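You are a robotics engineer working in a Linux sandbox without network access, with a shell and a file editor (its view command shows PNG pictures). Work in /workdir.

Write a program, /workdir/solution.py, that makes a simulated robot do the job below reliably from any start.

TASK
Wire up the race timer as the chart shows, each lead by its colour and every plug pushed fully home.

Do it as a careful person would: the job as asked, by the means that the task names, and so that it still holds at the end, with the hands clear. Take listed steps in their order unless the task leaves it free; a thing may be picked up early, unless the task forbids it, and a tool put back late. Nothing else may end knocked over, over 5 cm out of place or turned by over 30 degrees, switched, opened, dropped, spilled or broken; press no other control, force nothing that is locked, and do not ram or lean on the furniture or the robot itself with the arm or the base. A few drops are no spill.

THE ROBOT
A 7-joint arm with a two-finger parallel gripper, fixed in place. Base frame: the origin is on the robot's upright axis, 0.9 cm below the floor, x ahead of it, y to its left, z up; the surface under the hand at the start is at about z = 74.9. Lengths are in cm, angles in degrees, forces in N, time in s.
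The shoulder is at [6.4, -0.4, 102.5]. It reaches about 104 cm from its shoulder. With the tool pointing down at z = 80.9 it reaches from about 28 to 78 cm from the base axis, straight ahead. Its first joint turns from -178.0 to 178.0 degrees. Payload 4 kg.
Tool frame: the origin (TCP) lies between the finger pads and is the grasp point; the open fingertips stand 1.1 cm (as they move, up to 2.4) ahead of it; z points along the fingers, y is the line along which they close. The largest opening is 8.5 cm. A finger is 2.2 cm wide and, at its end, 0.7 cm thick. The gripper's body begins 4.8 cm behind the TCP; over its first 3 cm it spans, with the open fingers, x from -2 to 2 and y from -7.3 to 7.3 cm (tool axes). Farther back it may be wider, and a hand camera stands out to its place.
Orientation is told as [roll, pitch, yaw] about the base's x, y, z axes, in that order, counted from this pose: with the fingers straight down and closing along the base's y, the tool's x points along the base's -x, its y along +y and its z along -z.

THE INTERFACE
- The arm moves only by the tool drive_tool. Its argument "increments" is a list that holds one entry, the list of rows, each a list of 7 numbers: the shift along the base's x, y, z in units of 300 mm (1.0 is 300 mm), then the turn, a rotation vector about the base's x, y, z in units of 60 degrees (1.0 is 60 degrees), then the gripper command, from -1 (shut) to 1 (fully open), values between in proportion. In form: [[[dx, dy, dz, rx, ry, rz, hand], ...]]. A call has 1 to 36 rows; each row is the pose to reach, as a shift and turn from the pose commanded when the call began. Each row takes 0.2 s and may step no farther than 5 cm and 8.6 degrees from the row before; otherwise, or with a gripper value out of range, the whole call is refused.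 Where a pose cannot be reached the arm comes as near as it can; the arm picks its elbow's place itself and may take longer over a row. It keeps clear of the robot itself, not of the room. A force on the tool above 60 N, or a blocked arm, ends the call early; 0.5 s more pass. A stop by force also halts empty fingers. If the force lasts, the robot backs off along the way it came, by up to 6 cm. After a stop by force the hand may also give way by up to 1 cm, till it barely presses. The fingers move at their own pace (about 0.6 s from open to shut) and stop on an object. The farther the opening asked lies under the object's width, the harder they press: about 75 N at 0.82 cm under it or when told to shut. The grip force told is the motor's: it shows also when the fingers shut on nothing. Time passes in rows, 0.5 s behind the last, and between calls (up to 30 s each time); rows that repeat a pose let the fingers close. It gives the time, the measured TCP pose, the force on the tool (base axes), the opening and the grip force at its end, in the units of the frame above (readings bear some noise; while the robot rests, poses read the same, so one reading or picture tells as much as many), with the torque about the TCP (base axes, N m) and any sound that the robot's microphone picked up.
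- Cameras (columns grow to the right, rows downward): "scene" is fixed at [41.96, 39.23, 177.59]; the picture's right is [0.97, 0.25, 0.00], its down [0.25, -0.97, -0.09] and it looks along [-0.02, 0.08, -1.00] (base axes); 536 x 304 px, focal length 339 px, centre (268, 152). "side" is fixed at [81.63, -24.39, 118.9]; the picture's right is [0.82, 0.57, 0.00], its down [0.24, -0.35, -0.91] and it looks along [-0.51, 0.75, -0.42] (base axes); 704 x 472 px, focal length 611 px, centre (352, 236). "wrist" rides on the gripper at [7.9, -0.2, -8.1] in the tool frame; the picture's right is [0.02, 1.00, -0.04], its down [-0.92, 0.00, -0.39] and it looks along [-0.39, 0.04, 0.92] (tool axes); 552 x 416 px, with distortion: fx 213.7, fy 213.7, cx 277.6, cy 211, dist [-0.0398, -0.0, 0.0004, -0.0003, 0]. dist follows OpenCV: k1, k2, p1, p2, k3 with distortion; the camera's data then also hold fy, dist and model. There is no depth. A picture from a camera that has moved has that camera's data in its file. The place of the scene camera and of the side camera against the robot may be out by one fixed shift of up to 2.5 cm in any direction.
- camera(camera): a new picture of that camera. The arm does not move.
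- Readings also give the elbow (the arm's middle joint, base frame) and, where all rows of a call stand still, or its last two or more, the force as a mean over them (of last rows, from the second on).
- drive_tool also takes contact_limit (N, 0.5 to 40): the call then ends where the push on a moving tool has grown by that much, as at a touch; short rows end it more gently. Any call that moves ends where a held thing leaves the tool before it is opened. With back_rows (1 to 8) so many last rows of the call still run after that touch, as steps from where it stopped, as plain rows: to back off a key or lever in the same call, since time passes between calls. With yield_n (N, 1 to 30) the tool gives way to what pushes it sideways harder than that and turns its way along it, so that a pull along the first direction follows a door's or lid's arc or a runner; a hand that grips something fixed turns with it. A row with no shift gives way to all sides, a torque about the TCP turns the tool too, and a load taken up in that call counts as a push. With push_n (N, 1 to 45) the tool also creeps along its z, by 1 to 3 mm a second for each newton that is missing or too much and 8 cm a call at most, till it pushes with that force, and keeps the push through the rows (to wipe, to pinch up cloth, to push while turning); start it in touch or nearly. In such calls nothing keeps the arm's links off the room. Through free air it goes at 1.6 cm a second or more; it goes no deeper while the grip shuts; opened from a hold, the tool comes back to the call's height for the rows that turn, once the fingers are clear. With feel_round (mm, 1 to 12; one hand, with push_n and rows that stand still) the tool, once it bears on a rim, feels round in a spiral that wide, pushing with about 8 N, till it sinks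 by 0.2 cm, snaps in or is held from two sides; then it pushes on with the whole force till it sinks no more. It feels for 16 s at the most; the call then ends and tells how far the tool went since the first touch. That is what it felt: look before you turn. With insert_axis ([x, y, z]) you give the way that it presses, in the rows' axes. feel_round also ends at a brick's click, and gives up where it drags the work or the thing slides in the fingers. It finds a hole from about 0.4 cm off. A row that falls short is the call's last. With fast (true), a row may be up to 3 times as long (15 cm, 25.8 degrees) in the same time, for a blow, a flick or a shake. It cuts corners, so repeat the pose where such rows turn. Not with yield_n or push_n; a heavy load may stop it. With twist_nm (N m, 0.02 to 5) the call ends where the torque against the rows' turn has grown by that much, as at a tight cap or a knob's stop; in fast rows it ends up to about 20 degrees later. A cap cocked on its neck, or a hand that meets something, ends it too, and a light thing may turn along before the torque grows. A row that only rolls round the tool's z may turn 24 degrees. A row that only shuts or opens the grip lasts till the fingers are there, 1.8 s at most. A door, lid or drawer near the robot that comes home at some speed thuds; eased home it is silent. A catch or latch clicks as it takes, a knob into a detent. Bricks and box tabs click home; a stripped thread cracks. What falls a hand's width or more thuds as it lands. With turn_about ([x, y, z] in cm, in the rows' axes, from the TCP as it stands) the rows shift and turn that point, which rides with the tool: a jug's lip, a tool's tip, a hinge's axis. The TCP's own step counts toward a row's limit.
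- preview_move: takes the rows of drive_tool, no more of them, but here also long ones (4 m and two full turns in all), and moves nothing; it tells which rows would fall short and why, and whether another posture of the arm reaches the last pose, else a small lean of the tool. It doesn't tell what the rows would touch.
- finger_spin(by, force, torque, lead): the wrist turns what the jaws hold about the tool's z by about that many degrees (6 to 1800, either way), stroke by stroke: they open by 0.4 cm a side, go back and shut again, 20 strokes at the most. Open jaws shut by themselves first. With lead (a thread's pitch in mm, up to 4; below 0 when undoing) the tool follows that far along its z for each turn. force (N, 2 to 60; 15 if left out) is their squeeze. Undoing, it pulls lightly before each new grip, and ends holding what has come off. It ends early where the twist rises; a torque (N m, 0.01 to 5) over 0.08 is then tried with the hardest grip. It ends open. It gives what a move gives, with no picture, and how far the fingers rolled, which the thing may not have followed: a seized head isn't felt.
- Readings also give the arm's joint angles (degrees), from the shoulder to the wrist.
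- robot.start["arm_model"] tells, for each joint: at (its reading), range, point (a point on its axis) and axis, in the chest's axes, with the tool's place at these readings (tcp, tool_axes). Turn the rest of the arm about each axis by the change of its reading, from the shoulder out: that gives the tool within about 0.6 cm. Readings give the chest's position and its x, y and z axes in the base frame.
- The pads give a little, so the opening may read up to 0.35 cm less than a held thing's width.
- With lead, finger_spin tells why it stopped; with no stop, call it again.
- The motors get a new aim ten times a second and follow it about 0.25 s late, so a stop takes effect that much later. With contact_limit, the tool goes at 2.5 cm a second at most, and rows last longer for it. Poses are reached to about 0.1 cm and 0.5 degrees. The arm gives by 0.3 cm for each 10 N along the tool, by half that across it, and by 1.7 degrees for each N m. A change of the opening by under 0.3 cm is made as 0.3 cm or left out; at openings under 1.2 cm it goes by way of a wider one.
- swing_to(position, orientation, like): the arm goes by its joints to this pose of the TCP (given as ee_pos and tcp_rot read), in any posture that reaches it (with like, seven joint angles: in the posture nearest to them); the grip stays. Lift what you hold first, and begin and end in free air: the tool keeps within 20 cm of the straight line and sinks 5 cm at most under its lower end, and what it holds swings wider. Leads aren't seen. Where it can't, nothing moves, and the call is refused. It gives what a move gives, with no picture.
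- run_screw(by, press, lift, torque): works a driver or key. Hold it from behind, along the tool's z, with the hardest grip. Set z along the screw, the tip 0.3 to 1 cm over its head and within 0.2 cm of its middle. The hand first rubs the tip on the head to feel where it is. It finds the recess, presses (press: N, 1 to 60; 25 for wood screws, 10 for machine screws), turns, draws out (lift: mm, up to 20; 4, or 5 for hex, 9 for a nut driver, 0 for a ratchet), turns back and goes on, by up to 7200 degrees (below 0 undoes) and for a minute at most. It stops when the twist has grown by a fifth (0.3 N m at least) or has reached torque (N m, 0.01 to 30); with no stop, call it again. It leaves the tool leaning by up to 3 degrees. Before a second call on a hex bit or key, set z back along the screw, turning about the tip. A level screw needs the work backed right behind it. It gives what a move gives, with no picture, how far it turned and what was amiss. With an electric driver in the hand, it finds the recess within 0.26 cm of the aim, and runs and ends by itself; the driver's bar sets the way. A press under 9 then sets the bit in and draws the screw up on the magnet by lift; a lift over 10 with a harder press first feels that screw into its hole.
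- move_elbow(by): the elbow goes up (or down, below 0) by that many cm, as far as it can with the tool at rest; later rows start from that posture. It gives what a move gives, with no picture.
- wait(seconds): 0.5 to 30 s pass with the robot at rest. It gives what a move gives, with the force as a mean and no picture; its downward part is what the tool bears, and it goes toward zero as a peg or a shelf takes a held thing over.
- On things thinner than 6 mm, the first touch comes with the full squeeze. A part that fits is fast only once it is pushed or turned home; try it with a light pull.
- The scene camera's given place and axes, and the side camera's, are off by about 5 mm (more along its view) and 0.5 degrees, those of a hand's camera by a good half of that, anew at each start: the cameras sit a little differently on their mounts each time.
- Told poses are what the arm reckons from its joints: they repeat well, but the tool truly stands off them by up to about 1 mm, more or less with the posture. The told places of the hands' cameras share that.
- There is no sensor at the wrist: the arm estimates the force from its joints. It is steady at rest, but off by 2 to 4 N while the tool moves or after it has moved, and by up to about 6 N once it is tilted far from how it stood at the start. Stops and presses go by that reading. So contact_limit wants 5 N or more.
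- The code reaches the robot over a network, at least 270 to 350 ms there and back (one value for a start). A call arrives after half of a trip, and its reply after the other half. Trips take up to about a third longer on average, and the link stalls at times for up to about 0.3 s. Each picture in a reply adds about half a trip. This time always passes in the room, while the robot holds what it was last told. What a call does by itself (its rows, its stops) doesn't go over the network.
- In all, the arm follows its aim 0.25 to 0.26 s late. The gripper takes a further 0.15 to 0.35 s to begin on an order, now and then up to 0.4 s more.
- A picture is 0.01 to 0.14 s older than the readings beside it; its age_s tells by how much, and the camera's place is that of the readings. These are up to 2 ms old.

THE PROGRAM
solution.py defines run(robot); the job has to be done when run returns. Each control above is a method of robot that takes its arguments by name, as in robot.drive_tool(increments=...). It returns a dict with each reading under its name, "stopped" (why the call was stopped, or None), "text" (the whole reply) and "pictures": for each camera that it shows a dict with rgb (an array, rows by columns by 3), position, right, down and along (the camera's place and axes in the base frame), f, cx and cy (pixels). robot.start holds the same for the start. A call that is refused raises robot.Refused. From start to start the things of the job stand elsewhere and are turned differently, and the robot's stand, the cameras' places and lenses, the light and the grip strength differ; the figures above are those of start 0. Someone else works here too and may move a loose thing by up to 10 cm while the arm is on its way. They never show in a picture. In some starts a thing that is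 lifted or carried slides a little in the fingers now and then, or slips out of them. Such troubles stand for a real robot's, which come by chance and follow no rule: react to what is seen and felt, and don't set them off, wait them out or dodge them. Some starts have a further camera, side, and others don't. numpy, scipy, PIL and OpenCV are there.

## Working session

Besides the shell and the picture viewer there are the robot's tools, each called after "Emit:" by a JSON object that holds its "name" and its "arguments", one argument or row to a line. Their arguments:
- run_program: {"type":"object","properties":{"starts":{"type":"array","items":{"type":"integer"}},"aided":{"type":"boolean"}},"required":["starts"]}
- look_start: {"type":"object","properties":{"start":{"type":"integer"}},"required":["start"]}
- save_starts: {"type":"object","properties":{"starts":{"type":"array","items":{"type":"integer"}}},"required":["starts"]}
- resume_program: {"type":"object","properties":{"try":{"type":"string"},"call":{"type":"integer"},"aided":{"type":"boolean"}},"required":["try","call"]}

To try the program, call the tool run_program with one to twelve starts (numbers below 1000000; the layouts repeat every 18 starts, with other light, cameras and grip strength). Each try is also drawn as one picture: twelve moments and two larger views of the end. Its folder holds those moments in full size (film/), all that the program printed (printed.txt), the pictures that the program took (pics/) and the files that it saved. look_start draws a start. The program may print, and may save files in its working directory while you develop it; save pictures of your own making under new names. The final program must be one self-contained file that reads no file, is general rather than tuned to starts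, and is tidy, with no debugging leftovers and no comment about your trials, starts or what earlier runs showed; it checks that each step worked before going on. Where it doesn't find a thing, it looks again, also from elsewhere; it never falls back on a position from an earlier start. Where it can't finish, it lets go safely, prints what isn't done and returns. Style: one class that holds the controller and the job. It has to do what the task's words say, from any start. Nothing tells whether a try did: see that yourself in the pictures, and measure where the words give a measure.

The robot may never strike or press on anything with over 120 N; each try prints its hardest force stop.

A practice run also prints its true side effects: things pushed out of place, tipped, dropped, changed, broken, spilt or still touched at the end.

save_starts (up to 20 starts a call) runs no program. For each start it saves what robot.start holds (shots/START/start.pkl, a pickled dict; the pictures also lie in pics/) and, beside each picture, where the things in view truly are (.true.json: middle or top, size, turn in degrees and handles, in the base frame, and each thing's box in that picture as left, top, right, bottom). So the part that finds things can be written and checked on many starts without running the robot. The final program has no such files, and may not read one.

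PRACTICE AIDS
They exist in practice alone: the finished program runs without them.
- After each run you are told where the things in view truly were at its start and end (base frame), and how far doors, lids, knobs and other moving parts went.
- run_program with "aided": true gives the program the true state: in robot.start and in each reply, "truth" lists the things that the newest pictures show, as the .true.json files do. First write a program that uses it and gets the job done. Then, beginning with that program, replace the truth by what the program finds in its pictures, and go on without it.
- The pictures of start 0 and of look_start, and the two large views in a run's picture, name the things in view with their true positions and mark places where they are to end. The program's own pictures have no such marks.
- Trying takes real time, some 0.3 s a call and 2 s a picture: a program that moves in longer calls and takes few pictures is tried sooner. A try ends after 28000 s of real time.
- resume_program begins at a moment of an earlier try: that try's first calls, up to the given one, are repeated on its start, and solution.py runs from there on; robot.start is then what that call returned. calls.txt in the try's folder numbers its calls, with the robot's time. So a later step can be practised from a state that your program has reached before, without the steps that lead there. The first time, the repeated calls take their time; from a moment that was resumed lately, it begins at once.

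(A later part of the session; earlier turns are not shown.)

```bash
cd /workdir && cat src/a_head.py src/f_plan.py
```

```text
"""Wires up the race timer: each lead goes from its unit to the timer socket that the chart gives it.

Lengths are in cm and angles in degrees. A pose is a position and a matrix whose columns are its axes.
A plug's origin is the middle of its body and its z axis points along its pin.
"""
import re
from collections import Counter
from itertools import combinations, permutations, product
from types import SimpleNamespace as Record

import cv2
import numpy as np
from scipy import ndimage
from scipy.optimize import least_squares
from scipy.spatial import cKDTree
from scipy.spatial.transform import Rotation

UP = np.array([0.0, 0.0, 1.0])
TOOL_DOWN = np.diag([-1.0, 1.0, -1.0])

# The row of units: sockets and housings along it, counted from the timer's middle toward the START gate.
SOCKETS = {"GOAL": -35.5, "DISPLAY": -25.5, "D": -15.86, "C": -10.4,
           "B": 10.4, "A": 15.86, "SUPPLY": 25.5, "START": 35.5}
HOUSINGS = [(-35.5, 3.35, "red"), (-25.5, 4.35, "blue"), (0.0, 18.3, None), (25.5, 3.8, None), (35.5, 3.35, "green")]
HOUSING_HALF_DEPTH, HOUSING_HEIGHT, RING_RADIUS = 4.37, 4.16, 0.97
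BENCH_FROM, BENCH_TO, ROUGH_BENCH_HEIGHT = (-13.0, -48.5), (60.0, 59.0), 74.9
ROOM_FROM, ROOM_TO = (-90.0, -75.0), (58.0, 61.0)

# The chart: its lines from the top down, each with its height on the board, its unit and its timer socket.
CHART_LINES = [(24.6, "SUPPLY", "A"), (19.4, "START", "B"), (14.2, "GOAL", "C"), (9.0, "DISPLAY", "D")]
CHART_HALF_WIDTH, CHART_SLOPE = 22.0, 60.0

# The leads: range of hue, pin length and pin radius by colour, and the plug body that they share.
HUES = {"red": (-30, 19), "yellow": (28, 85), "green": (100, 175), "blue": (195, 255)}
WARM = ("red", "yellow")
PINS = {"red": (3.05, 0.32), "yellow": (1.0, 0.27), "green": (3.05, 0.32), "blue": (1.47, 0.18)}
BODY_HALF, SEAT_GAP = np.array([0.725, 0.725, 1.5]), 0.15
BODY_ROUNDING, SLEEVE_LENGTH, SLEEVE_RADII, CORD_RADIUS = 0.26, 0.85, (0.42, 0.25), 0.19

# The robot's own stand: the arm's column and the camera post, as (x, y, radius, top).
STAND_POSTS = [(6.0, 0.0, 7.0, 108.0), (-5.0, 18.3, 3.0, 200.0)]
FINGER_TIP, FINGER_HALF_WIDTH = 2.38, 1.1
WIDE, OPEN, NARROW, HOLDING = 7.0, 2.8, 2.1, 1.5
APPROACH, LIFT, RETREAT = 4.0, 3.0, 4.0
LIGHT_PUSH, FIRM_PUSH, FULL_PUSH = 15.0, 20.0, 41.0

# What it costs to plug in with the pin at each slant to the fingers: at a small one the camera is in the cord's way.
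SLANT_COSTS = {30: 5.0, 40: 3.5, 50: 1.8, 58: 0.6, 65: 0.0, 72: 0.0, 78: 0.6, 83: 1.5, 88: 3.0}

# Where the hand camera looks at the sockets: along the row, with the hand turned and tilted by so much.
SURVEY_VIEWS = [(20, 55, 5), (22, -20, 40), (14, -65, 10), (-20, -55, 5), (-22, 20, 40), (-14, 65, 10)]

# Where the hand camera looks for a lead: along the row, beyond it, from which side and how much from the front.
SEARCH_VIEWS = [(0, 0, -50, 25), (0, 0, 0, 42), (0, 0, 50, 20), (14, 0, 20, 25), (-14, 0, -20, 25), (0, -9, 0, 5),
                (16, 6, 50, 40), (-16, 6, -50, 40), (8, -10, -40, 15), (-8, -10, 40, 15)]


class RaceTimerJob:
    """The controller and the job."""

    def __init__(self, robot):
        self.robot = robot
        self.random = np.random.default_rng(0)
        self.reading = robot.start
        self.aim_position, self.aim_axes = self.measured_pose()
        self.opening = min(float(robot.start["grip_width"]), 8.5)
        self.read_arm_model()
        self.read_hand_camera()
        self.bench = ROUGH_BENCH_HEIGHT
        self.grey = np.ones(3)
        self.row = None
        self.chart = None
        self.sockets = {}
        self.wiring = {}
        self.seated = {}
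        self.seated_axes = {}
        self.felt_home = Counter()
        self.doubtful = set()
        self.snapped = False
        self.tried = Counter()
        self.unreached = []
        self.lead_points = {colour: np.zeros((0, 3)) for colour in HUES}

    # ------------------------------------------------------------------ geometry

    @staticmethod
    def unit(vectors):
        return vectors / np.maximum(np.linalg.norm(vectors, axis=-1, keepdims=True), 1e-9)

    @staticmethod
    def level(azimuth):
        """The level direction with this azimuth."""
        angle = np.radians(azimuth)
        return np.stack([np.cos(angle), np.sin(angle), np.zeros_like(angle)], -1)

    @staticmethod
    def azimuth(vectors):
        return np.degrees(np.arctan2(vectors[..., 1], vectors[..., 0]))

    @staticmethod
    def wrap(angle):
        return (angle + 180.0) % 360.0 - 180.0

    @staticmethod
    def turn(axis, angle):
        """Rotation matrices about the coordinate axis with this index."""
        angle = np.radians(angle)
        i, j = (axis + 1) % 3, (axis + 2) % 3
        matrix = np.zeros(np.shape(angle) + (3, 3))
        matrix[..., axis, axis] = 1.0
        matrix[..., i, i] = matrix[..., j, j] = np.cos(angle)
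        matrix[..., j, i] = np.sin(angle)
        matrix[..., i, j] = -np.sin(angle)
        return matrix

    @staticmethod
    def apply(matrices, vectors):
        return np.einsum("...ij,...j->...i", matrices, vectors)

    @staticmethod
    def box_distance(points, half):
        """Signed distance from a box about the origin."""
        over = np.abs(points) - half
        return np.linalg.norm(np.maximum(over, 0.0), axis=-1) + np.minimum(over.max(-1), 0.0)

    def leaning(self, heading, tilt):
        """Tool axes with the fingers raised by tilt from straight down toward heading, the camera on that side."""
        return self.turn(2, heading) @ self.turn(1, -np.asarray(tilt, float)) @ np.diag([1.0, -1.0, -1.0])

    # ------------------------------------------------------------------ planning
    # A grip holds a plug's middle at `hold` in the tool frame, its pin turned by `slant` from the fingers' way,
    # away from the camera. With the pin upright, the tool therefore leans by that slant.

    def seat_of(self, name):
        """The middle of a plug's body when it is home in this socket."""
        return self.sockets[name] + UP * (BODY_HALF[2] * self.row.size + SEAT_GAP)

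    def pin_length(self, colour):
        return PINS[colour][0] * self.row.size

    def carry_height(self, colour):
        return self.seat_of("A")[2] + self.pin_length(colour) + 1.3

    def anchor_of(self, colour):
        """Where the lead's other plug is seated, or None."""
        return next((self.seat_of(name) for name in self.wiring[colour] if name in self.seated), None)

    def span_of(self, colour):
        return np.linalg.norm(np.subtract(*(self.sockets[name] for name in self.wiring[colour])))

    def postures(self, positions, axes):
        """For each row of positions with the same axes: the joint angles in six postures, and what each costs."""
        joints = np.array([self.inverse(positions, axes[:, None], swivel, flip)
                           for swivel in (0.0, -30.0, 30.0) for flip in (1, -1)])
        room, spread = self.joint_room(joints).min(-1), np.ptp(joints, axis=2).max(-1)
        costs = (0.03 * np.abs(joints[..., 0, 2]) + 0.012 * np.abs(joints[..., 0, 4]) + 0.3 * np.maximum(12 - room, 0)
                 + 0.04 * spread)
        usable = (room > 3) & (spread < 90)
        usable[usable] = self.arm_gap(joints[usable]).min(-1) > 0.5
        return joints, np.where(usable, costs, np.inf)

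    def grips(self, plug, slants, opening, shifts):
        """The ways in which the plug can be taken with this opening."""
        side, roll, slant, shift = np.array(list(product((0, 90, 180, 270), (0, -12, 12, -24, 24), slants, shifts))).T
        axes = plug.axes @ self.turn(2, side + roll) @ self.turn(1, slant)
        position = plug.position + np.outer(shift, plug.axes[:, 2]) - axes[..., 2] * 1.5
        lowest = self.finger_height(position, axes, opening)
        on_housing = self.housing_gap(np.array([*plug.position[:2], self.bench + 1.0])) < 0
        floor = self.row.origin[2] if on_housing else self.bench
        upward = UP - axes[..., 1] * axes[:, 2, 1:2]
        position += upward * (np.maximum(floor + 0.18 - lowest, 0) / np.maximum(upward[:, 2], 0.05))[:, None]
        hold = self.apply(np.swapaxes(axes, 1, 2), plug.position - position)
        face = np.array(list(product(np.linspace(-0.55, 0.55, 8), [0.0], np.linspace(-1.3, 1.3, 14))))
        face = hold[:, None] + face @ self.turn(1, slant)
        touching = ((np.abs(face[..., 0]) < FINGER_HALF_WIDTH) & (face[..., 2] < FINGER_TIP)).mean(-1)
        costs = (0.12 * np.abs(roll) + 3 * np.abs(shift - shifts[0]) + 25 * np.maximum(0.55 - touching, 0)
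                 + 2 * (OPEN - opening))
        keep = (touching > 0.2) & (axes[:, 2, 2] < -0.1)
        position, axes, slant, hold, costs = position[keep], axes[keep], slant[keep], hold[keep], costs[keep]

        stops = np.stack([position - axes[..., 2] * back for back in np.linspace(0, APPROACH, 5)]
                         + [position + UP * LIFT], 1)
        own, others = self.lead_points[plug.colour], self.keep_out(plug.colour)
        own = own[self.box_distance((own - plug.position) @ plug.axes, BODY_HALF + [0, 0, 0.8]) > 0.7]
        solid, soft = self.hand_gaps(stops[:, :5], axes[:, None], opening, np.vstack([own, others]))
        lifted, hooked = self.hand_gaps(stops[:, 5:], axes[:, None], HOLDING, others)
        solid = np.minimum(solid.min(-1), lifted.min(-1))
        costs += (8 * np.maximum(0.6 - solid, 0) + 10 * np.clip(0.4 - soft.min(-1), 0, 1.5)
                  + 3 * np.clip(0.4 - hooked.min(-1), 0, 1.5) + np.where(solid > 0.1, 0, np.inf))
        joints, posture_costs = self.postures(stops[:, [0, 4, 5]], axes)
        costs = costs + posture_costs
        return [Record(plug=plug, colour=plug.colour, position=position[k], axes=axes[k], slant=slant[k], hold=hold[k],
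                       opening=opening, before=joints[i, k, 1], after=joints[i, k, 2], cost=costs[i, k])
                for i, k in np.argwhere(np.isfinite(costs))]

    def best_grips(self, plug, slant_costs, count, shifts=(-0.35, 0.0, 0.35)):
        """So many good grips that differ from each other, the best first."""
        grips = [grip for opening in (OPEN, NARROW) for grip in self.grips(plug, slant_costs, opening, shifts)]
        for grip in grips:
            grip.cost += slant_costs[grip.slant]
        chosen = []
        for grip in sorted(grips, key=lambda grip: grip.cost):
            if len(chosen) < count and all(grip.slant != other.slant or np.abs(grip.after - other.after).max() > 70
                                           for other in chosen):
                chosen.append(grip)
        return chosen

    def seating_goals(self, grip, name):
        """The postures from which a gripped plug could go into a socket, and what each costs."""
        colour = grip.colour
        seat, anchor = self.seat_of(name), self.anchor_of(colour)
        headings = np.arange(-180.0, 180, 5)
        axes = self.leaning(self.row.heading + headings, grip.slant)
        home = seat - axes @ grip.hold
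        # The plug is first held where the camera sees it well, which is not over a housing of its own colour.
        painted = any(paint == colour and place == SOCKETS[name] for place, _, paint in HOUSINGS)
        waiting = home + UP * (self.pin_length(colour) + 1.3) + self.level(self.row.heading + headings) * 6.0 * painted
        stops = np.stack([waiting, home + UP * self.pin_length(colour), home, home - axes[..., 2] * RETREAT], 1)
        joints, costs = self.postures(stops, axes)
        cords = [self.keep_out(colour)] + ([] if anchor is None else [anchor + np.outer((3, 5, 7), UP)])
        solid, soft = (gaps.min(-1) for gaps in self.hand_gaps(stops, axes[:, None], OPEN, np.vstack(cords)))
        costs += (6 * np.maximum(0.8 - solid, 0) + np.where(solid > 0.2, 0, np.inf) + 3 * np.clip(1.2 - soft, 0, 4)
                  + 0.01 * np.abs(headings) + 0.06 * np.maximum(np.abs(headings) - 80, 0))
        if anchor is None:
            # The stiff cord swings its other plug to the side on which it leaves the hand: best behind the row.
            side = np.sign((grip.plug.tether - grip.position) @ grip.axes[:, 1])
            askew = np.abs(self.wrap(self.azimuth(side * axes[..., 1]) - self.row.heading))
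            costs += np.maximum(askew - 35, 0) / self.span_of(colour)
        return joints[:, :, 0][np.isfinite(costs)], costs[np.isfinite(costs)]

    def laying_goals(self, grip):
        """The postures from which a gripped plug could be laid where it is easy to take, and what each costs."""
        plug, count, uniform = grip.plug, 1200, self.random.uniform
        anchor, span = self.anchor_of(plug.colour), self.span_of(plug.colour)
        ends = sorted(SOCKETS[name] for name in self.wiring[plug.colour])
        spots = np.c_[uniform(7, 24, count), uniform(ends[0] - 10, ends[1] + 10, count), np.zeros(count)]
        places = self.row.origin + spots @ self.row.axes.T
        places[:, 2] = self.bench + (4.5 if plug.cord else BODY_HALF[0] * self.row.size)
        if anchor is not None:
            length = max(np.linalg.norm(plug.position - anchor), 0.65 * span + 4.5 if plug.cord else span + 2.5)
            reach = np.sqrt(max(length ** 2 - (anchor[2] - places[0, 2]) ** 2, 1.0))
            offsets = (places - anchor) * [1, 1, 0]
            places -= self.unit(offsets) * np.maximum(np.linalg.norm(offsets, axis=-1, keepdims=True) - reach, 0)
        # A long cord turns its plug back to the way that it lay.
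        leeway = 20 if span > 15 and plug.flat else 180
        headings = self.azimuth(-plug.axes[:, 2]) + uniform(-leeway, leeway, count)
        lying = self.turn(2, headings + 180) @ self.turn(1, 90.0)
        axes = lying @ self.turn(2, 0.0 if grip.slant > 0 else 180.0) @ self.turn(1, grip.slant)
        down = places - axes @ grip.hold
        down[:, 2] += max(0.1, self.bench + 0.2 - self.finger_height(down[0], axes[0]))
        joints, costs = self.postures(np.stack([down + UP * LIFT, down, down - axes[..., 2] * RETREAT], 1), axes)
        again = lying @ self.turn(1, 78.0)
        retake = places + lying[..., 2] * plug.cord - again[..., 2] * 2.2
        outward = self.azimuth(places - self.shoulder)
        farthest = retake + self.level(outward) * 1.5 - again[..., 2] * APPROACH
        costs += np.minimum(self.postures(np.stack([retake, farthest], 1), again)[1].min(0),
                            12 + 0.6 * np.maximum(np.linalg.norm(places - self.shoulder, axis=-1) - 65, 0))
        others = self.keep_out(plug.colour)
        for position, tool in ((down, axes), (retake, again)):
            solid, soft = self.hand_gaps(position, tool, OPEN, others)
            costs += np.where(solid > 0.1, 0, np.inf) + 4 * np.clip(1.5 - soft, 0, 3)
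        extent = np.linspace(-3, plug.cord + 1.5 + self.pin_length(plug.colour), 8)
        line = places[:, None] + lying[:, None, :, 2] * extent[:, None]
        costs += (4 * np.clip(1.0 - self.lead_gap(line, 0.8, others), 0, 3)
                  + 3 * np.maximum(3.0 - self.solid_gap(line).min(-1), 0)
                  + 2 * np.maximum(7.0 - ((line - self.row.origin) @ self.row.away).min(-1), 0)
                  + 0.025 * (np.linalg.norm(places - plug.position, axis=-1) - 5.0) ** 2
                  + 0.025 * np.abs(self.wrap(headings - outward)))
        if anchor is not None:
            costs += 0.1 * np.maximum(np.abs(self.wrap(headings - self.azimuth(anchor - places))) - 50, 0)
        good = np.isfinite(costs) & (costs <= costs.min() + 12)
        return joints[:, :, 0][good], costs[good]

    def cord_costs(self, grip, places, axes):
        """What it costs that the hand turns on these ways (rows of poses), above all if the cord winds round it."""
        plug = grip.plug
        ways = self.apply(np.swapaxes(axes, -1, -2), plug.tether - places)
        ways = np.concatenate([np.broadcast_to((plug.bight - plug.position) @ grip.axes, ways[:, :1].shape), ways], 1)
        open_side = self.turn(1, 135 - abs(grip.slant))[:, 2] * [np.sign(grip.slant), 1, 1]
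        wound = np.abs(np.degrees(np.unwrap(np.arctan2(ways[..., 1], ways @ open_side))))[:, 1:]
        winding = (0.15 * np.maximum(wound[:, -1] - 95, 0) + 2 * np.maximum(wound[:, -1] - 160, 0)
                   + 0.3 * np.maximum(wound.max(-1) - np.maximum(wound[:, 0], 150), 0))
        steps = np.arccos(np.clip(((axes[:, 1:] * axes[:, :-1]).sum((-1, -2)) - 1) / 2, -1, 1))
        return winding * (0.1 if self.anchor_of(grip.colour) is None else 1) + 0.025 * np.degrees(steps.sum(-1))

    def moved_to(self, joints, hold, places):
        """The postures changed at the shoulder and the elbow so that the held point comes to these places."""
        def held(angles):
            position, axes, _ = self.forward(angles)
            return position + axes @ hold

        steps = np.eye(7)[[0, 1, 3]]
        for _ in range(5):
            now = held(joints)
            slopes = np.stack([held(joints + step) - now for step in steps], -1)
            joints = joints + np.clip(self.apply(np.linalg.pinv(slopes, 0.02), places - now), -15, 15) @ steps
        return joints

    def route_costs(self, routes, grip):
        """Rates routes (rows of postures) for carrying a plug; a route that costs 100 or more can't be taken."""
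        shares = np.linspace(0, 1, 6)[:, None]
        joints = (routes[:, :-1, None] * (1 - shares) + routes[:, 1:, None] * shares).reshape(len(routes), -1, 7)
        leads = self.keep_out(grip.colour)
        leads = leads[leads[:, 2] > self.bench + 2.0]
        solid, soft = self.posture_gaps(joints, HOLDING, leads)
        position, axes, _ = self.forward(joints)
        places, pin = position + axes @ grip.hold, axes @ self.turn(1, -grip.slant)[:, 2]
        extent = np.linspace(-1, 0.9 + self.pin_length(grip.colour), 4)
        plug = places[..., None, :] + pin[..., None, :] * extent[:, None]
        room = np.minimum(self.solid_gap(plug), plug[..., 2] - self.bench).min(-1) - 0.8
        solid = np.minimum(solid, room + np.maximum(0.2 - room[:, :1], 0) * (np.arange(room.shape[1]) < 4))
        soft = np.minimum(soft, self.lead_gap(plug, 0.8, leads))
        costs = (40 * np.maximum(np.minimum(solid[:, [0, -1]].min(-1), 1.0) - solid.min(-1), 0)
                 + 30 * np.maximum(1.0 - solid, 0).mean(-1) + np.where(solid[:, 1:].min(-1) < 0, 100, 0)
                 + 3 * np.clip(1.5 - soft.min(-1), 0, 4) + 6 * np.clip(1.5 - soft, 0, 4).mean(-1)
                 + 0.25 * np.linalg.norm(np.diff(places, axis=1), axis=-1).sum(-1)
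                 - 0.2 * np.linalg.norm(places[:, -1] - places[:, 0], axis=-1)
                 + 1.5 * np.maximum(places[..., 2].max(-1) - self.carry_height(grip.colour) - 2.0, 0)
                 + 0.012 * np.abs(np.diff(routes, axis=1)).max(-1).sum(-1) + self.cord_costs(grip, places, axes)
                 + np.where(self.joint_room(routes[:, 1:]).min(-1) > 2, 0, 500))
        anchor = self.anchor_of(grip.colour)
        if anchor is not None:
            spans = np.linalg.norm(places - anchor, axis=-1)
            strain = np.maximum(spans.max(-1) - spans[:, [0, -1]].max(-1) - 0.7, 0)
            crowding = np.maximum(0.75 * spans[:, [0, -1]].min(-1) - spans.min(-1), 0)
            costs += 5 * strain + 10 * strain ** 2 + 1.5 * crowding
        return costs

    def plan_route(self, grip, goal):
        """Postures by which a lifted plug gets to the goal, low and clear of things, and what that route costs."""
        start = grip.after
        position, axes, _ = self.forward(np.array([start, goal]))
        first, last = np.c_[position + axes @ grip.hold, [0.0, 1.0]]
        legs = int(np.clip(max(np.abs(goal - start)[:6].max() / 30, np.linalg.norm(last - first) / 6) + 1, 3, 8))
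        t = np.linspace(0, 1, legs + 1)[:, None]
        blend = np.hstack([(1 - t) ** 3, 3 * t * (1 - t) ** 2, 3 * t * t * (1 - t), t ** 3])
        guide = np.linspace(first, last, 4)
        guide[1:3, 2] = self.carry_height(grip.colour) + 1.0
        for width in (1.0, 1.0, 0.7, 0.5, 0.3):
            guides = np.tile(guide, (40, 1, 1))
            guides[1:, 1:3] += self.random.normal(size=(39, 2, 4)) * [5.0, 5.0, 2.5, 0.3] * width
            curves = blend @ guides
            routes = self.moved_to(start + (goal - start) * np.clip(curves[..., 3:], 0, 1), grip.hold, curves[..., :3])
            costs = self.route_costs(routes, grip)
            guide = guides[costs.argmin()]
        return routes[costs.argmin()], costs.min()

    def best_move(self, grips, goals_of):
        """The best grip together with the route to one of its goals, or None."""
        shares, drafts, moves = np.linspace(0, 1, 10)[:, None], [], []
        for grip in grips:
            goals, costs = goals_of(grip)
            if len(goals):
                position, axes, _ = self.forward(grip.after + (goals[:, None] - grip.after) * shares)
                places = position + axes @ grip.hold
                places = places[:, :1] + (places[:, -1:] - places[:, :1]) * shares
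                guesses = costs + self.cord_costs(grip, places, axes) + 0.012 * np.abs(goals - grip.after).max(-1)
                best = guesses.argmin()
                drafts.append((grip.cost + guesses[best], grip.cost + costs[best], grip, goals[best]))
        for guess, cost, grip, goal in sorted(drafts, key=lambda draft: draft[0])[:8]:
            if len(moves) >= 4 or any(move.cost < guess + 4 for move in moves):
                break
            route, route_cost = self.plan_route(grip, goal)
            if route_cost < 100:
                moves.append(Record(grip=grip, route=route, cost=cost + route_cost, socket=None))
        return min(moves, key=lambda move: move.cost, default=None)

    def note_cord(self, plug):
        """Notes to which side the plug's cord first runs (bight) and from where it pulls (tether)."""
        points = np.vstack([self.lead_points[plug.colour], plug.position - plug.axes[:, 2] * 4.0])
        distances, anchor = np.linalg.norm(points - plug.position, axis=-1), self.anchor_of(plug.colour)
        plug.bight = points[(distances > 3.0) & (distances < 8.0)].mean(0)
        plug.tether = points.mean(0) if anchor is None else anchor + UP * 4.0

    def plan_laying(self, plug):
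        """The best way to take a plug and lay it where it is easy to take, or None."""
        self.note_cord(plug)
        slants = {sign * slant: 0.02 * abs(slant - 85) for slant in (50, 65, 80, 95, 110, 130) for sign in (1, -1)}
        return self.best_move(self.best_grips(plug, slants, 6, (0, -0.5, -1.0, 0.5)), self.laying_goals)

    def plan_seating(self, plug, name):
        """The best way to take a plug and put it into a socket, or None."""
        self.note_cord(plug)
        move = self.best_move(self.best_grips(plug, SLANT_COSTS, 30), lambda grip: self.seating_goals(grip, name))
        if move:
            move.socket = name
        return move

    def plan_cord_pull(self, colour, plug):
        """The best way to draw a plug that is hemmed in or hidden (None) into the open by its cord, or None."""
        points, anchor = self.lead_points[colour], self.anchor_of(colour)
        if anchor is not None:
            points = points[np.linalg.norm((points - anchor)[:, :2], axis=-1) > 5.0]
        if len(points) == 0:
            return None
        origin = points.mean(0) if anchor is None else anchor
        end = plug.position if plug else points[np.linalg.norm(points - origin, axis=-1).argmax()]
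        remoteness = np.abs(np.linalg.norm(points - end, axis=-1) - self.random.uniform(3.5, 6.0))
        tried, moves = [], []
        for point in points[np.argsort(remoteness)]:
            piece = points[np.linalg.norm(points - point, axis=-1) < 1.7]
            if len(tried) >= 8 or len(moves) >= 3:
                break
            if len(piece) < 5 or any(np.linalg.norm(point - other) < 1.5 for other in tried):
                continue
            spreads, ways = np.linalg.svd(piece - piece.mean(0), full_matrices=False)[1:]
            if spreads[1] < 0.55 * spreads[0]:
                tried.append(point)
                way = ways[0] if ways[0] @ (end - point) > 0 else -ways[0]
                axes = self.turn(2, self.azimuth(way)) @ self.turn(1, np.degrees(np.arccos(way[2])))
                move = self.plan_laying(Record(colour=colour, position=piece.mean(0), axes=axes, flat=False,
                                               cord=np.linalg.norm(end - point) + (0.1 if plug else 4.0)))
                moves += [move] if move else []
        return min(moves, key=lambda move: move.cost, default=None)
```

```bash
cd /workdir && cat src/b_arm.py; cat mk.sh dev.py; grep -v "camera$\|swing_to$\|drive_tool$" runs/039_start3018/calls.txt | head -30
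```

```text
    # ------------------------------------------------------------------ kinematics

    def read_arm_model(self):
        """Takes the link lengths from the arm model, by turning every joint back to zero."""
        model = self.robot.start["arm_model"]
        points = np.array(list(model["point"]) + [model["tcp"]], float)
        axes = self.unit(np.array(model["axis"], float))
        for j in range(7):
            back = Rotation.from_rotvec(-np.radians(model["at"][j]) * axes[j]).as_matrix()
            points[j + 1:] = (points[j + 1:] - points[j]) @ back.T + points[j]
            axes[j + 1:] = axes[j + 1:] @ back.T
        self.shoulder = np.array(self.robot.start["chest position"]) + [points[0, 0], points[0, 1], points[1, 2]]
        self.upper_arm = np.array([0.0, points[2, 1] - points[0, 1], points[3, 2] - points[1, 2]])
        self.forearm = np.array([0.0, points[5, 1] - points[2, 1], points[5, 2] - points[3, 2]])
        self.hand_length = points[7, 2] - points[5, 2]
        self.joint_range = np.array(model["range"], float)

    def forward(self, joints):
        """Tool position, tool axes and elbow for these joint angles."""
        upper = self.turn(2, joints[..., 0]) @ self.turn(1, joints[..., 1])
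        lower = upper @ self.turn(2, -joints[..., 2]) @ self.turn(1, joints[..., 3])
        axes = lower @ self.turn(2, -joints[..., 4]) @ self.turn(1, joints[..., 5]) @ self.turn(2, 180 - joints[..., 6])
        elbow = self.shoulder + upper @ self.upper_arm
        return elbow + lower @ self.forearm + axes[..., 2] * self.hand_length, axes, elbow

    def inverse(self, position, axes, swivel, flip):
        """Joint angles for a pose, given the third joint and the sign of the sixth; NaN where out of reach."""
        reach = position - axes[..., 2] * self.hand_length - self.shoulder
        (_, e, a), (_, f, b) = self.upper_arm, self.forearm
        q3 = np.radians(swivel)
        along, across = 2 * a * b, -2 * e * b * np.sin(q3)
        rest = (reach ** 2).sum(-1) - (a * a + b * b + e * e + f * f + 2 * e * f * np.cos(q3))
        with np.errstate(invalid="ignore"):
            q4 = np.degrees(np.arctan2(across, along) + np.arccos(rest / np.hypot(along, across)))
            bend = self.turn(2, -np.asarray(swivel, float)) @ self.turn(1, q4)
            arm = self.upper_arm + bend @ self.forearm
            q2 = np.degrees(np.arccos(reach[..., 2] / np.hypot(arm[..., 0], arm[..., 2]))
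                            - np.arctan2(arm[..., 0], arm[..., 2]))
            q1 = self.wrap(self.azimuth(reach) - self.azimuth(self.apply(self.turn(1, q2), arm)))
            hand = np.swapaxes(self.turn(2, q1) @ self.turn(1, q2) @ bend, -1, -2) @ axes
            q5 = -np.degrees(np.arctan2(flip * hand[..., 1, 2], flip * hand[..., 0, 2]))
            q6 = flip * np.degrees(np.arccos(np.clip(hand[..., 2, 2], -1, 1)))
            q7 = -np.degrees(np.arctan2(-flip * hand[..., 2, 1], flip * hand[..., 2, 0]))
        return np.stack(np.broadcast_arrays(q1, q2, np.asarray(swivel, float), q4, q5, q6, q7), -1)

    def inverse_near(self, position, axes, near):
        """Joint angles for a pose in the posture that is nearest to the given one."""
        first, second = (self.inverse(position, axes, near[..., 2], flip) for flip in (1, -1))
        nearer = np.abs(first - near).sum(-1) < np.abs(second - near).sum(-1)
        return np.where(nearer[..., None], first, second)

    def joint_room(self, joints):
        """Degrees left to the nearest joint stop; a stretched elbow counts as one."""
        room = np.minimum(joints - self.joint_range[:, 0], self.joint_range[:, 1] - joints).min(-1)
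        return np.nan_to_num(np.minimum(room, joints[..., 3] - 12.0), nan=-99.0)

    # ------------------------------------------------------------------ clearance

    def hand_spheres(self, opening):
        """The hand as spheres in the tool frame: x, y, z, radius and the extra room that each should have."""
        inner = opening / 2
        finger = [(x, inner + 0.35, z, 0.35, 0.0) for x in (-0.8, 0.0, 0.8) for z in (2.05, 1.35, 0.5, -0.6)]
        finger += [(x, inner + 0.95, z, 0.45, 0.0) for x in (-0.4, 0.4) for z in (1.3, 0.4, -0.6)]
        finger += [(0.0, inner + 1.2, -2.3, 1.3, 0.1), (0.0, inner + 2.3, -2.7, 1.1, 0.1),
                   (0.0, inner * 0.6 + 3.9, -4.4, 0.9, 0.2), (0.0, inner * 0.3 + 5.0, -5.7, 0.9, 0.2),
                   (0.0, 5.7, -7.1, 1.4, 0.2), (0.0, inner * 0.6 + 1.2, -5.2, 1.8, 0.2), (0.0, 2.5, -8.0, 2.0, 0.2),
                   (6.2, 3.3, -15.6, 1.6, 0.5), (-4.5, 0.8, -9.5, 1.4, 0.3), (-4.5, 0.8, -11.3, 1.4, 0.3)]
        middle = [(0.0, 0.0, z, 4.0, 0.4) for z in (-12.8, -16.0, -19.5, -23.0)]
        middle += [(0.0, 0.0, -27.0, 5.5, 0.8), (6.2, 0.0, -15.6, 1.6, 0.5), (5.5, 0.0, -11.5, 1.0, 0.3),
                   (*(self.lens_position + [0.5, 0.0, -1.9]), 2.0, 0.4)]
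        return np.array(finger + [(x, -y, z, r, room) for x, y, z, r, room in finger] + middle)

    @staticmethod
    def finger_height(position, axes, opening=HOLDING):
        """The height of the fingers' lowest corner."""
        return (position[..., 2] + axes[..., 2, 2] * FINGER_TIP - np.abs(axes[..., 2, 0]) * FINGER_HALF_WIDTH
                - np.abs(axes[..., 2, 1]) * (opening / 2 + 0.6))

    def housing_gap(self, points):
        local = (points - self.row.origin) @ self.row.axes
        return np.min([self.box_distance(local - middle, half) for middle, half, _ in self.row.boxes], 0)

    def bench_gap(self, points):
        """Distance from the bench; in front of its edge there is some room below."""
        above = points[..., 2] - self.bench
        if not self.row:
            return above
        before = BENCH_FROM[0] - 1.5 - (points - self.row.origin) @ self.row.away
        return np.minimum(np.hypot(above, np.maximum(before, 0.0)), above + np.clip(before, 0.0, 5.0))

    def chart_gap(self, points):
        """Distance from the chart, taken as a wedge that includes its stand."""
        local = (points - self.chart.origin) @ self.chart.axes
        outside = np.stack([np.abs(local[..., 0]) - self.chart.half_width, local[..., 2],
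                            points[..., 2] - self.bench - 29.0], -1)
        return np.linalg.norm(np.maximum(outside, 0.0), axis=-1) + np.minimum(outside.max(-1), 0.0)

    def solid_gap(self, points):
        """Distance from the units, the seated plugs, the chart, the walls and the robot's stand."""
        gap = np.full(points.shape[:-1], 99.0)
        plugs = [(*self.sockets[name][:2], 1.0, self.sockets[name][2] + 4.2) for name in self.seated]
        for x, y, radius, top in STAND_POSTS + plugs:
            gap = np.minimum(gap, np.maximum(np.hypot(points[..., 0] - x, points[..., 1] - y) - radius,
                                             points[..., 2] - top))
        if self.row:
            local = (points - self.row.origin) @ self.row.axes[:, :2]
            gap = np.min([gap, self.housing_gap(points), np.minimum(local - ROOM_FROM, ROOM_TO - local).min(-1)], 0)
        if self.chart:
            gap = np.minimum(gap, self.chart_gap(points) - 0.8)
        return gap

    def hand_gaps(self, position, axes, opening, leads):
        """The hand's least distance from solid things and from the given points of leads."""
        spheres = self.hand_spheres(opening)
        centres = position[..., None, :] + spheres[:, :3] @ np.swapaxes(axes, -1, -2)
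        radii = spheres[:, 3] + spheres[:, 4]
        above = self.bench_gap(centres) + np.where(spheres[:, 4] > 0, 0.0, 0.6)
        solid = (np.minimum(self.solid_gap(centres), above) - radii).min(-1)
        return solid, self.lead_gap(centres, radii, leads)

    @staticmethod
    def lead_gap(centres, radii, leads):
        if len(leads) == 0:
            return np.full(centres.shape[:-2], 9.0)
        distance = cKDTree(leads).query(np.nan_to_num(centres), distance_upper_bound=9.0)[0]
        return np.minimum((distance - radii).min(-1), 9.0)

    def arm_gap(self, joints):
        """The least distance of the arm's links from solid things."""
        position, axes, elbow = self.forward(joints)
        wrist = position - axes[..., 2] * self.hand_length
        centres = np.stack([self.shoulder + (elbow - self.shoulder) * t for t in (0.5, 0.65, 0.8)]
                           + [elbow + (wrist - elbow) * t for t in np.linspace(0, 1, 6)], -2)
        gap = np.minimum(self.solid_gap(centres), self.bench_gap(centres)) - 7.0
        return np.nan_to_num(gap.min(-1), nan=-99.0)

    def posture_gaps(self, joints, opening, leads):
        position, axes, _ = self.forward(joints)
        solid, soft = self.hand_gaps(position, axes, opening, leads)
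        return np.fmin(solid, self.arm_gap(joints)), soft

    def leads_except(self, colour=None):
        return np.vstack([points for name, points in self.lead_points.items() if name != colour])

    def keep_out(self, colour=None):
        """The points of the other leads, with the cord that must stand up from each of their seated plugs."""
        columns = [self.sockets[name] + np.outer(np.arange(4, 11), UP) for name in self.seated
                   if self.seated[name] != colour]
        return np.vstack(columns + [self.leads_except(colour)])

    def arch_of(self, colour):
        """Points that fill the room which a cord may take up, going by its seated plugs alone."""
        tops = [self.sockets[name] + UP * 8.0 for name in self.wiring[colour] if name in self.seated]
        if not tops:
            return np.zeros((0, 3))
        if len(tops) == 1:
            tops.append(tops[0] + self.row.away * 9.0 - UP * 3.0)
        around = np.vstack([np.zeros(3), np.eye(3), -np.eye(3)[:2]]) * 2.5
        return (self.between(tops, 10)[:, None] + around).reshape(-1, 3)

    # ------------------------------------------------------------------ motion

    def measured_pose(self):
        axes = Rotation.from_euler("xyz", self.reading["tcp_rot"], degrees=True).as_matrix() @ TOOL_DOWN
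        return np.array(self.reading["ee_pos"], float), axes

    def joints(self):
        return np.array(self.reading["joint angles"], float)

    def force(self):
        return np.array(self.reading["wrist_force"], float)

    def listen(self, reply):
        """A plug snaps as it goes home and pops as it comes loose; a pop may be that of any plug near the hand."""
        for sound in re.findall("snap|pop", str(reply.get("heard"))):
            self.snapped = sound == "snap"
            if not self.snapped:
                self.doubtful |= {name for name in self.seated
                                  if np.linalg.norm((self.sockets[name] - self.aim_position)[:2]) < 30}
        return reply

    def drive(self, position=None, axes=None, opening=None, step=2.0, rest=0, **options):
        """Moves the tool in a straight line; tells whether it went all the way."""
        position = self.aim_position if position is None else position
        axes = self.aim_axes if axes is None else axes
        self.opening = self.opening if opening is None else opening
        shift = position - self.aim_position
        spin = Rotation.from_matrix(axes @ self.aim_axes.T).as_rotvec(degrees=True)
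        count = min(int(max(np.linalg.norm(shift) / step, np.linalg.norm(spin) / 5.0)) + 1, 36 - rest)
        shares = list(np.arange(1, count + 1) / count) + [1.0] * rest
        hand = self.opening / 4.25 - 1.0
        rows = [np.r_[shift * share / 30.0, spin * share / 60.0, hand].tolist() for share in shares]
        self.reading = self.listen(self.robot.drive_tool(increments=[rows], **options))
        stopped = self.reading["stopped"] or ""
        if "on the row's line" in stopped:
            share = np.clip((self.measured_pose()[0] - self.aim_position) @ shift / max(shift @ shift, 1e-9), 0, 1)
            self.aim_position = self.aim_position + shift * share
            self.aim_axes = Rotation.from_rotvec(spin * share, degrees=True).as_matrix() @ self.aim_axes
            return False
        if stopped or "push_n" in options or "out of reach" in self.reading["text"]:
            self.aim_position, self.aim_axes = self.measured_pose()
            return False
        self.aim_position, self.aim_axes = position, axes
        return True

    def swing(self, joints, pose=None):
        """Moves the arm by its joints to a posture, or to a pose in that posture; tells whether it arrived."""
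        position, axes = pose or self.forward(joints)[:2]
        angles = Rotation.from_matrix(axes @ TOOL_DOWN).as_euler("xyz", degrees=True)
        try:
            self.reading = self.listen(self.robot.swing_to(position=position.tolist(), orientation=angles.tolist(),
                                                           like=joints.tolist()))
        except self.robot.Refused:
            return False
        arrived = not self.reading["stopped"] and np.linalg.norm(self.measured_pose()[0] - position) < 0.6
        self.aim_position, self.aim_axes = (position, axes) if arrived else self.measured_pose()
        return arrived

    @staticmethod
    def between(corners, count):
        """Evenly spaced points on each leg of a path."""
        shares = np.linspace(0, 1, count)[:, None]
        return np.concatenate([a + (b - a) * shares for a, b in zip(corners[:-1], corners[1:])])

    def ways_out(self, joints):
        """Short paths that begin at a posture: none, back along the fingers, upward, or the one after the other."""
        position, axes, _ = self.forward(joints)
        paths = [[joints]]
        for back, rise in product((0.0, 4.0, 8.0), (0.0, 10.0, 20.0)):
            path = [joints]
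            for shift in [-axes[:, 2] * back] * (back > 0) + [UP * rise - axes[:, 2] * back] * (rise > 0):
                path.append(self.inverse_near(position + shift, axes, path[-1]))
            if path[1:] and self.joint_room(np.array(path[1:])).min() > 3 and np.abs(np.diff(path, axis=0)).max() < 60:
                paths.append(path)
        return paths + [[joints, joints - np.eye(7)[1] * lift] for lift in (12, 25)]

    def route_lack(self, route, leads):
        """How much room a route lacks; near its ends it needs no more than it has there. From 50 on it is unsafe."""
        joints = self.between(route, 24)
        solid, soft = self.posture_gaps(joints, self.opening, leads)
        beyond = np.maximum(np.abs(joints[:, None] - joints[[0, -1]]).max(-1) - 5.0, 0.0) * 0.1
        lacks = sum(weight * np.maximum(np.minimum((gaps[[0, -1]] - slack + beyond).min(-1), wanted) - gaps, 0)
                    for gaps, slack, wanted, weight in ((solid, 0.15, 1.5, 3), (soft, 0.3, 2.0, 1)))
        unsafe = (solid.min() < min(solid[[0, -1]].min() - 0.15, 0.8)
                  or self.joint_room(joints).min() < min(2.0, self.joint_room(joints[0])))
        failed_before = any(np.abs(joints - posture)[:, :4].max(-1).min() < 6 for posture in self.unreached[-4:])
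        return lacks.max() + 2 * lacks.mean() + 1.5 * failed_before + 50 * unsafe

    def plan_travel(self, goal):
        """The route by which the empty hand best gets to a posture, and how much room it lacks."""
        leads = np.vstack([self.keep_out()] + [self.arch_of(colour) for colour in self.wiring])
        routes = [first + last[::-1] for first, last in product(self.ways_out(self.joints()), self.ways_out(goal))]
        best, least = None, np.inf
        for route in sorted(routes, key=len):
            lack = self.route_lack(route, leads)
            if lack < least - 0.1:
                best, least = route, lack
            if least < 0.1:
                return best, least
        for _ in range(300):
            route, k = list(best), self.random.integers(1, len(best))
            if k == len(best) - 1 or self.random.random() < 0.3:
                route.insert(k, (best[k - 1] + best[k]) / 2)
            nudge = self.random.normal([0, -6, 0, -3, 0, 0, 0], [14, 12, 0, 14, 25, 25, 25])
            route[k] = route[k] + nudge * self.random.random()
            lack = self.route_lack(route, leads)
            if lack < least - 0.1 * (len(route) - len(best)):
                best, least = route, lack
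            if least < 0.2:
                break
        return best, least

    def travel(self, goal, tolerance=2.5):
        """Takes the empty hand to a posture, by a detour where something is in between; tells whether it arrived."""
        if self.joint_room(goal) < 2:
            return False
        route, lack = self.plan_travel(goal)
        if lack > tolerance:
            return False
        for origin, corner in zip(route[:-1], route[1:]):
            stops = np.linspace(origin, corner, int(np.abs(corner - origin)[:6].max() / 60.0) + 2)
            for last, stop in zip(stops[:-1], stops[1:]):
                if not self.swing(stop):
                    self.unreached.append(stop)
                    self.swing(last)
                    return False
        return True

cat src/[a-y]_*.py dev.py ${1:-exp.py} > solution.py; cat src/[a-y]_*.py dev.py > core.py; python3 -m py_compile solution.py

import pickle, time, os
np.set_printoptions(precision=2,suppress=True,linewidth=220)
_print=print
_logf=[]
def dprint(*a):
    if not _logf: _logf.append(open('dev.txt','w'))
    _print(*a,file=_logf[0],flush=True)
class Spy:
    def __init__(s,robot):
        s.r=robot; s.start=dict(robot.start); s.Refused=robot.Refused; s.truth=robot.start.get('truth'); s.n=0; s.t=0; s.wall=0
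    def __getattr__(s,name):
        f=getattr(s.r,name)
        def g(**kw):
            t=time.time(); s.n+=1
            try: l=f(**kw)
            except s.Refused as e:
                dprint('  #%d REFUSED'%s.n,name,e,np.array(kw.get('like',[]))); raise
            s.wall+=time.time()-t
            if l.get('truth'): s.truth=l['truth']
            if 'ee_pos' in l:
                s.t=l['time_s']
                ex={k:v for k,v in l.items() if k not in ('text','truth','pictures','time_s','ee_pos','tcp_rot','wrist_force','ft_torque','grip_width','gripper_force','joint angles','elbow','chest position','chest axes','mean force') and v is not None and not k.startswith(('joints allow','stopped in'))}
                if 'stopped' in ex: ex['stopped']=ex['stopped'].split('; the comm')[0]
                dprint('  #%d'%s.n,name[:5],'t',l['time_s'],l['ee_pos'],'F',l['wrist_force'],'g',l['grip_width'],'q',np.round(l['joint angles']).astype(int).tolist(),('dq %.0f'%np.abs(np.array(kw['like'])-l['joint angles']).max()) if 'like' in kw else '',{k:v for k,v in kw.items() if k in('contact_limit','push_n','feel_round')} or '',ex or '')
            return l
        return g
class Dev(RaceTimerJob):
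    def __init__(s,robot):
        s.log=[]; s.tag=''
        globals()['print']=lambda *a:(_print(*a),dprint(*a))
        super().__init__(Spy(robot))
    def photo(s):
        v=super().photo(); s.log.append(dict(view=dict(vars(v)),n=s.robot.n,tag=s.tag,truth=s.robot.truth)); dprint('  #%d photo %d'%(s.robot.n,len(s.log)-1)); v.index=len(s.log)-1; return v
    def dump(s):
        st={k:v for k,v in vars(s).items() if k not in('robot','log','pixel_rays')}
        pickle.dump(dict(log=s.log,state=st,start=s.robot.start),open('log.pkl','wb'))
        print('robot wall %.0f cpu %.0f'%(s.robot.wall,time.process_time()))
```

```bash
cd /workdir && cat exp.py | head -150; ls runs/039_start3018/pics/*.png | wc -l; cat > t45.py <<'E'
import sys,glob,os,re
from PIL import Image,ImageDraw
d,a,b=sys.argv[1],int(sys.argv[2]),int(sys.argv[3]); step=int(sys.argv[4]) if len(sys.argv)>4 else 1
F=sorted((int(os.path.basename(f).split('_')[0]),f) for f in glob.glob(d+'/pics/*wrist.png'))
F=[x for x in F if a<=x[0]<=b][::step][:30]
W,H=331,250
S=Image.new('RGB',(W*6,H*((len(F)+5)//6)))
for i,(n,f) in enumerate(F):
    im=Image.open(f).convert('RGB').resize((W,H)); ImageDraw.Draw(im).text((3,3),str(n),fill=(255,255,0)); S.paste(im,(i%6*W,i//6*H))
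S.save('v/b.png'); print([n for n,f in F])
E
python3 t45.py runs/039_start3018 45 230
```

```text
class Exp(Dev):
    def true(s,colour):
        return [t for t in s.robot.truth or [] if t['name']==colour+' plug']
    def nearest(s,colour,p):
        T=s.true(colour)
        return min(T,key=lambda t:np.linalg.norm(np.array(t['centre'])-p)) if T else None
    def rowp(s,p): return (p-s.row.origin)@s.row.axes
    def desc(s,p):
        if p is None: return 'None'
        c=p.position+p.axes[:,2]*(PINS[p.colour][0]-0.9)/2*s.row.size; t=s.nearest(p.colour,c)
        return '%s %s az%.0f tilt%.0f flat=%d flaw %.2f'%(p.colour,s.rowp(p.position),s.wrap(s.azimuth(p.axes[:,2])-s.row.heading),np.degrees(np.arccos(-p.axes[2,2])),p.flat,p.flaw)+(' err %s truetilt %s'%(c-t['centre'],t.get('tilt')) if t else '')
    def locate(s,colour):
        s.tag='loc '+colour; P,V=super().locate(colour); dprint('LOCATE',colour,'views %d..%d'%(V[0].index,V[-1].index),'t',s.robot.t,*['\n     '+s.desc(p) for p in P]); return P,V
    def inspect(s,*a):
        s.tag='insp'; p=super().inspect(*a); dprint('INSPECT',s.desc(p)); s.log[-1]['plug']=p
        s.log[-1]['state']=pickle.dumps({k:getattr(s,k) for k in ('seated','seated_axes','lead_points','tried')}); return p
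    def still_there(s,plug):
        s.tag='still'; r=super().still_there(plug); s.log[-1]['plug']=plug; dprint('STILL',r,'photo',len(s.log)-1,s.desc(plug).split('flaw')[1]); return r
    def close_on(s,g):
        r=super().close_on(g); dprint('TAKE',r,s.reading['gripper_force']); return r
    def dmove(s,p):
        if not p: return None
        pos,ax,_=s.forward(p.route[-1])
        return 'socket %s cost %.1f/%.1f slant %d hold %s open %.1f toolz %s -> at %s head %.0f legs %d'%(p.socket,p.grip.cost,p.cost,p.grip.slant,p.grip.hold,p.grip.opening,p.grip.axes[:,2]@s.row.axes,s.rowp(pos+ax@p.grip.hold),s.wrap(s.azimuth(ax[:,2] if p.socket else ax[:,0])-s.row.heading),len(p.route)-1)
    def plan_seating(s,plug,name):
        p=super().plan_seating(plug,name); dprint('PLAN',name,s.dmove(p)); return p
    def next_move(s,c):
        p=super().next_move(c); dprint('CHOSEN',p and p.kind,s.dmove(p) if p and not p.socket else ''); return p
    def confirm(s,name):
        s.tag='confirm'; super().confirm(name); print('CONFIRM',name,name in s.seated,s.snapped)
    def dragging(s,V):
        r=super().dragging(V)
        if r: print('DRAGGING',V[0].index)
        return r
    def check_sockets(s):
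        s.tag='check'; dprint('CHECK'); super().check_sockets()
    def rise_of(s,name,V):
        r=super().rise_of(name,V); dprint('RISE',name,'%.2f'%r,[v.index for v in V]); return r
    def plan_travel(s,g):
        t=time.process_time(); r,l=super().plan_travel(g)
        if l>0.2:
            dprint('LACK %.2f corners %d cpu %.1f log %d'%(l,len(r),time.process_time()-t,len(s.log)-1))
            s.log[-1].setdefault('travel',[]).append(pickle.dumps((g,{k:getattr(s,k) for k in ('seated','lead_points','opening')},s.joints())))
        return r,l
    def travel(s,g,*a):
        r=super().travel(g,*a)
        if not r: dprint('TRAVEL failed',s.joints(),g)
        return r
    def plan_cord_pull(s,*a):
        p=super().plan_cord_pull(*a); dprint('CORDPULL',s.dmove(p)); return p
    def carry(s,move):
        r=super().carry(move); dprint('CARRY',r); return r
    def lay_down(s,*a):
        dprint('LAYDOWN'); return super().lay_down(*a)
    def fit_held(s,view,grip):
        r=super().fit_held(view,grip); s.log[-1]['grip']=Record(**vars(grip)); s.log[-1]['tag']='held'
        pos,ax=view.tool; t=s.nearest(grip.colour,pos); tr=''
        if t:
            a=s.level(t['yaw']-90.); ti=np.radians(t['tilt']); d=a*np.sin(ti)-UP*np.cos(ti)
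            tr='true %s tilt %s'%((np.array(t['centre'])-d*(PINS[grip.colour][0]-0.9)/2*s.row.size-pos)@ax,t['tilt'])
        dprint('HELD photo',view.index,grip.hold,grip.slant,'-> %s %.0f flaw %.2f'%r,tr); return r
    def press(s,grip,axes,idle,limit):
        r=super().press(grip,axes,idle,limit); dprint('PRESS',limit,s.snapped,'tool-home',s.measured_pose()[0]-s.home,'room %.2f'%s.finger_room()); return r
    def push_by_shoulder(s,*a):
        dprint('SHOULDER',s.snapped); super().push_by_shoulder(*a)
    def insert(s,grip,name,home,axes):
        s.home=home; r=super().insert(grip,name,home,axes); dprint('INSERT',r); return r
    def plug_in(s,move):
        s.tag='in'; r=super().plug_in(move); name=move.socket; c=move.grip.colour
        s.tag='after'; s.photo(); t=s.nearest(c,s.seat_of(name))
        dprint('AFTER',name,'true body bottom - ring',t and np.array(t['centre'])-s.sockets[name]+UP*((PINS[c][0]-0.9)/2-1.5)*s.row.size,t and t.get('tilt'))
        dprint(name,name in s.seated,'t',s.robot.t,'call',s.robot.n)
        if name not in s.seated: print(name,'failed')
def run(robot):
    j=Exp(robot)
    try: j.run()
    finally: j.dump()
386
[54, 79, 84, 89, 93, 95, 113, 118, 124, 127, 131, 134, 150, 154, 158, 162, 165, 185, 190, 196, 199, 203, 205, 208, 211, 214, 216, 218, 220, 223]
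```

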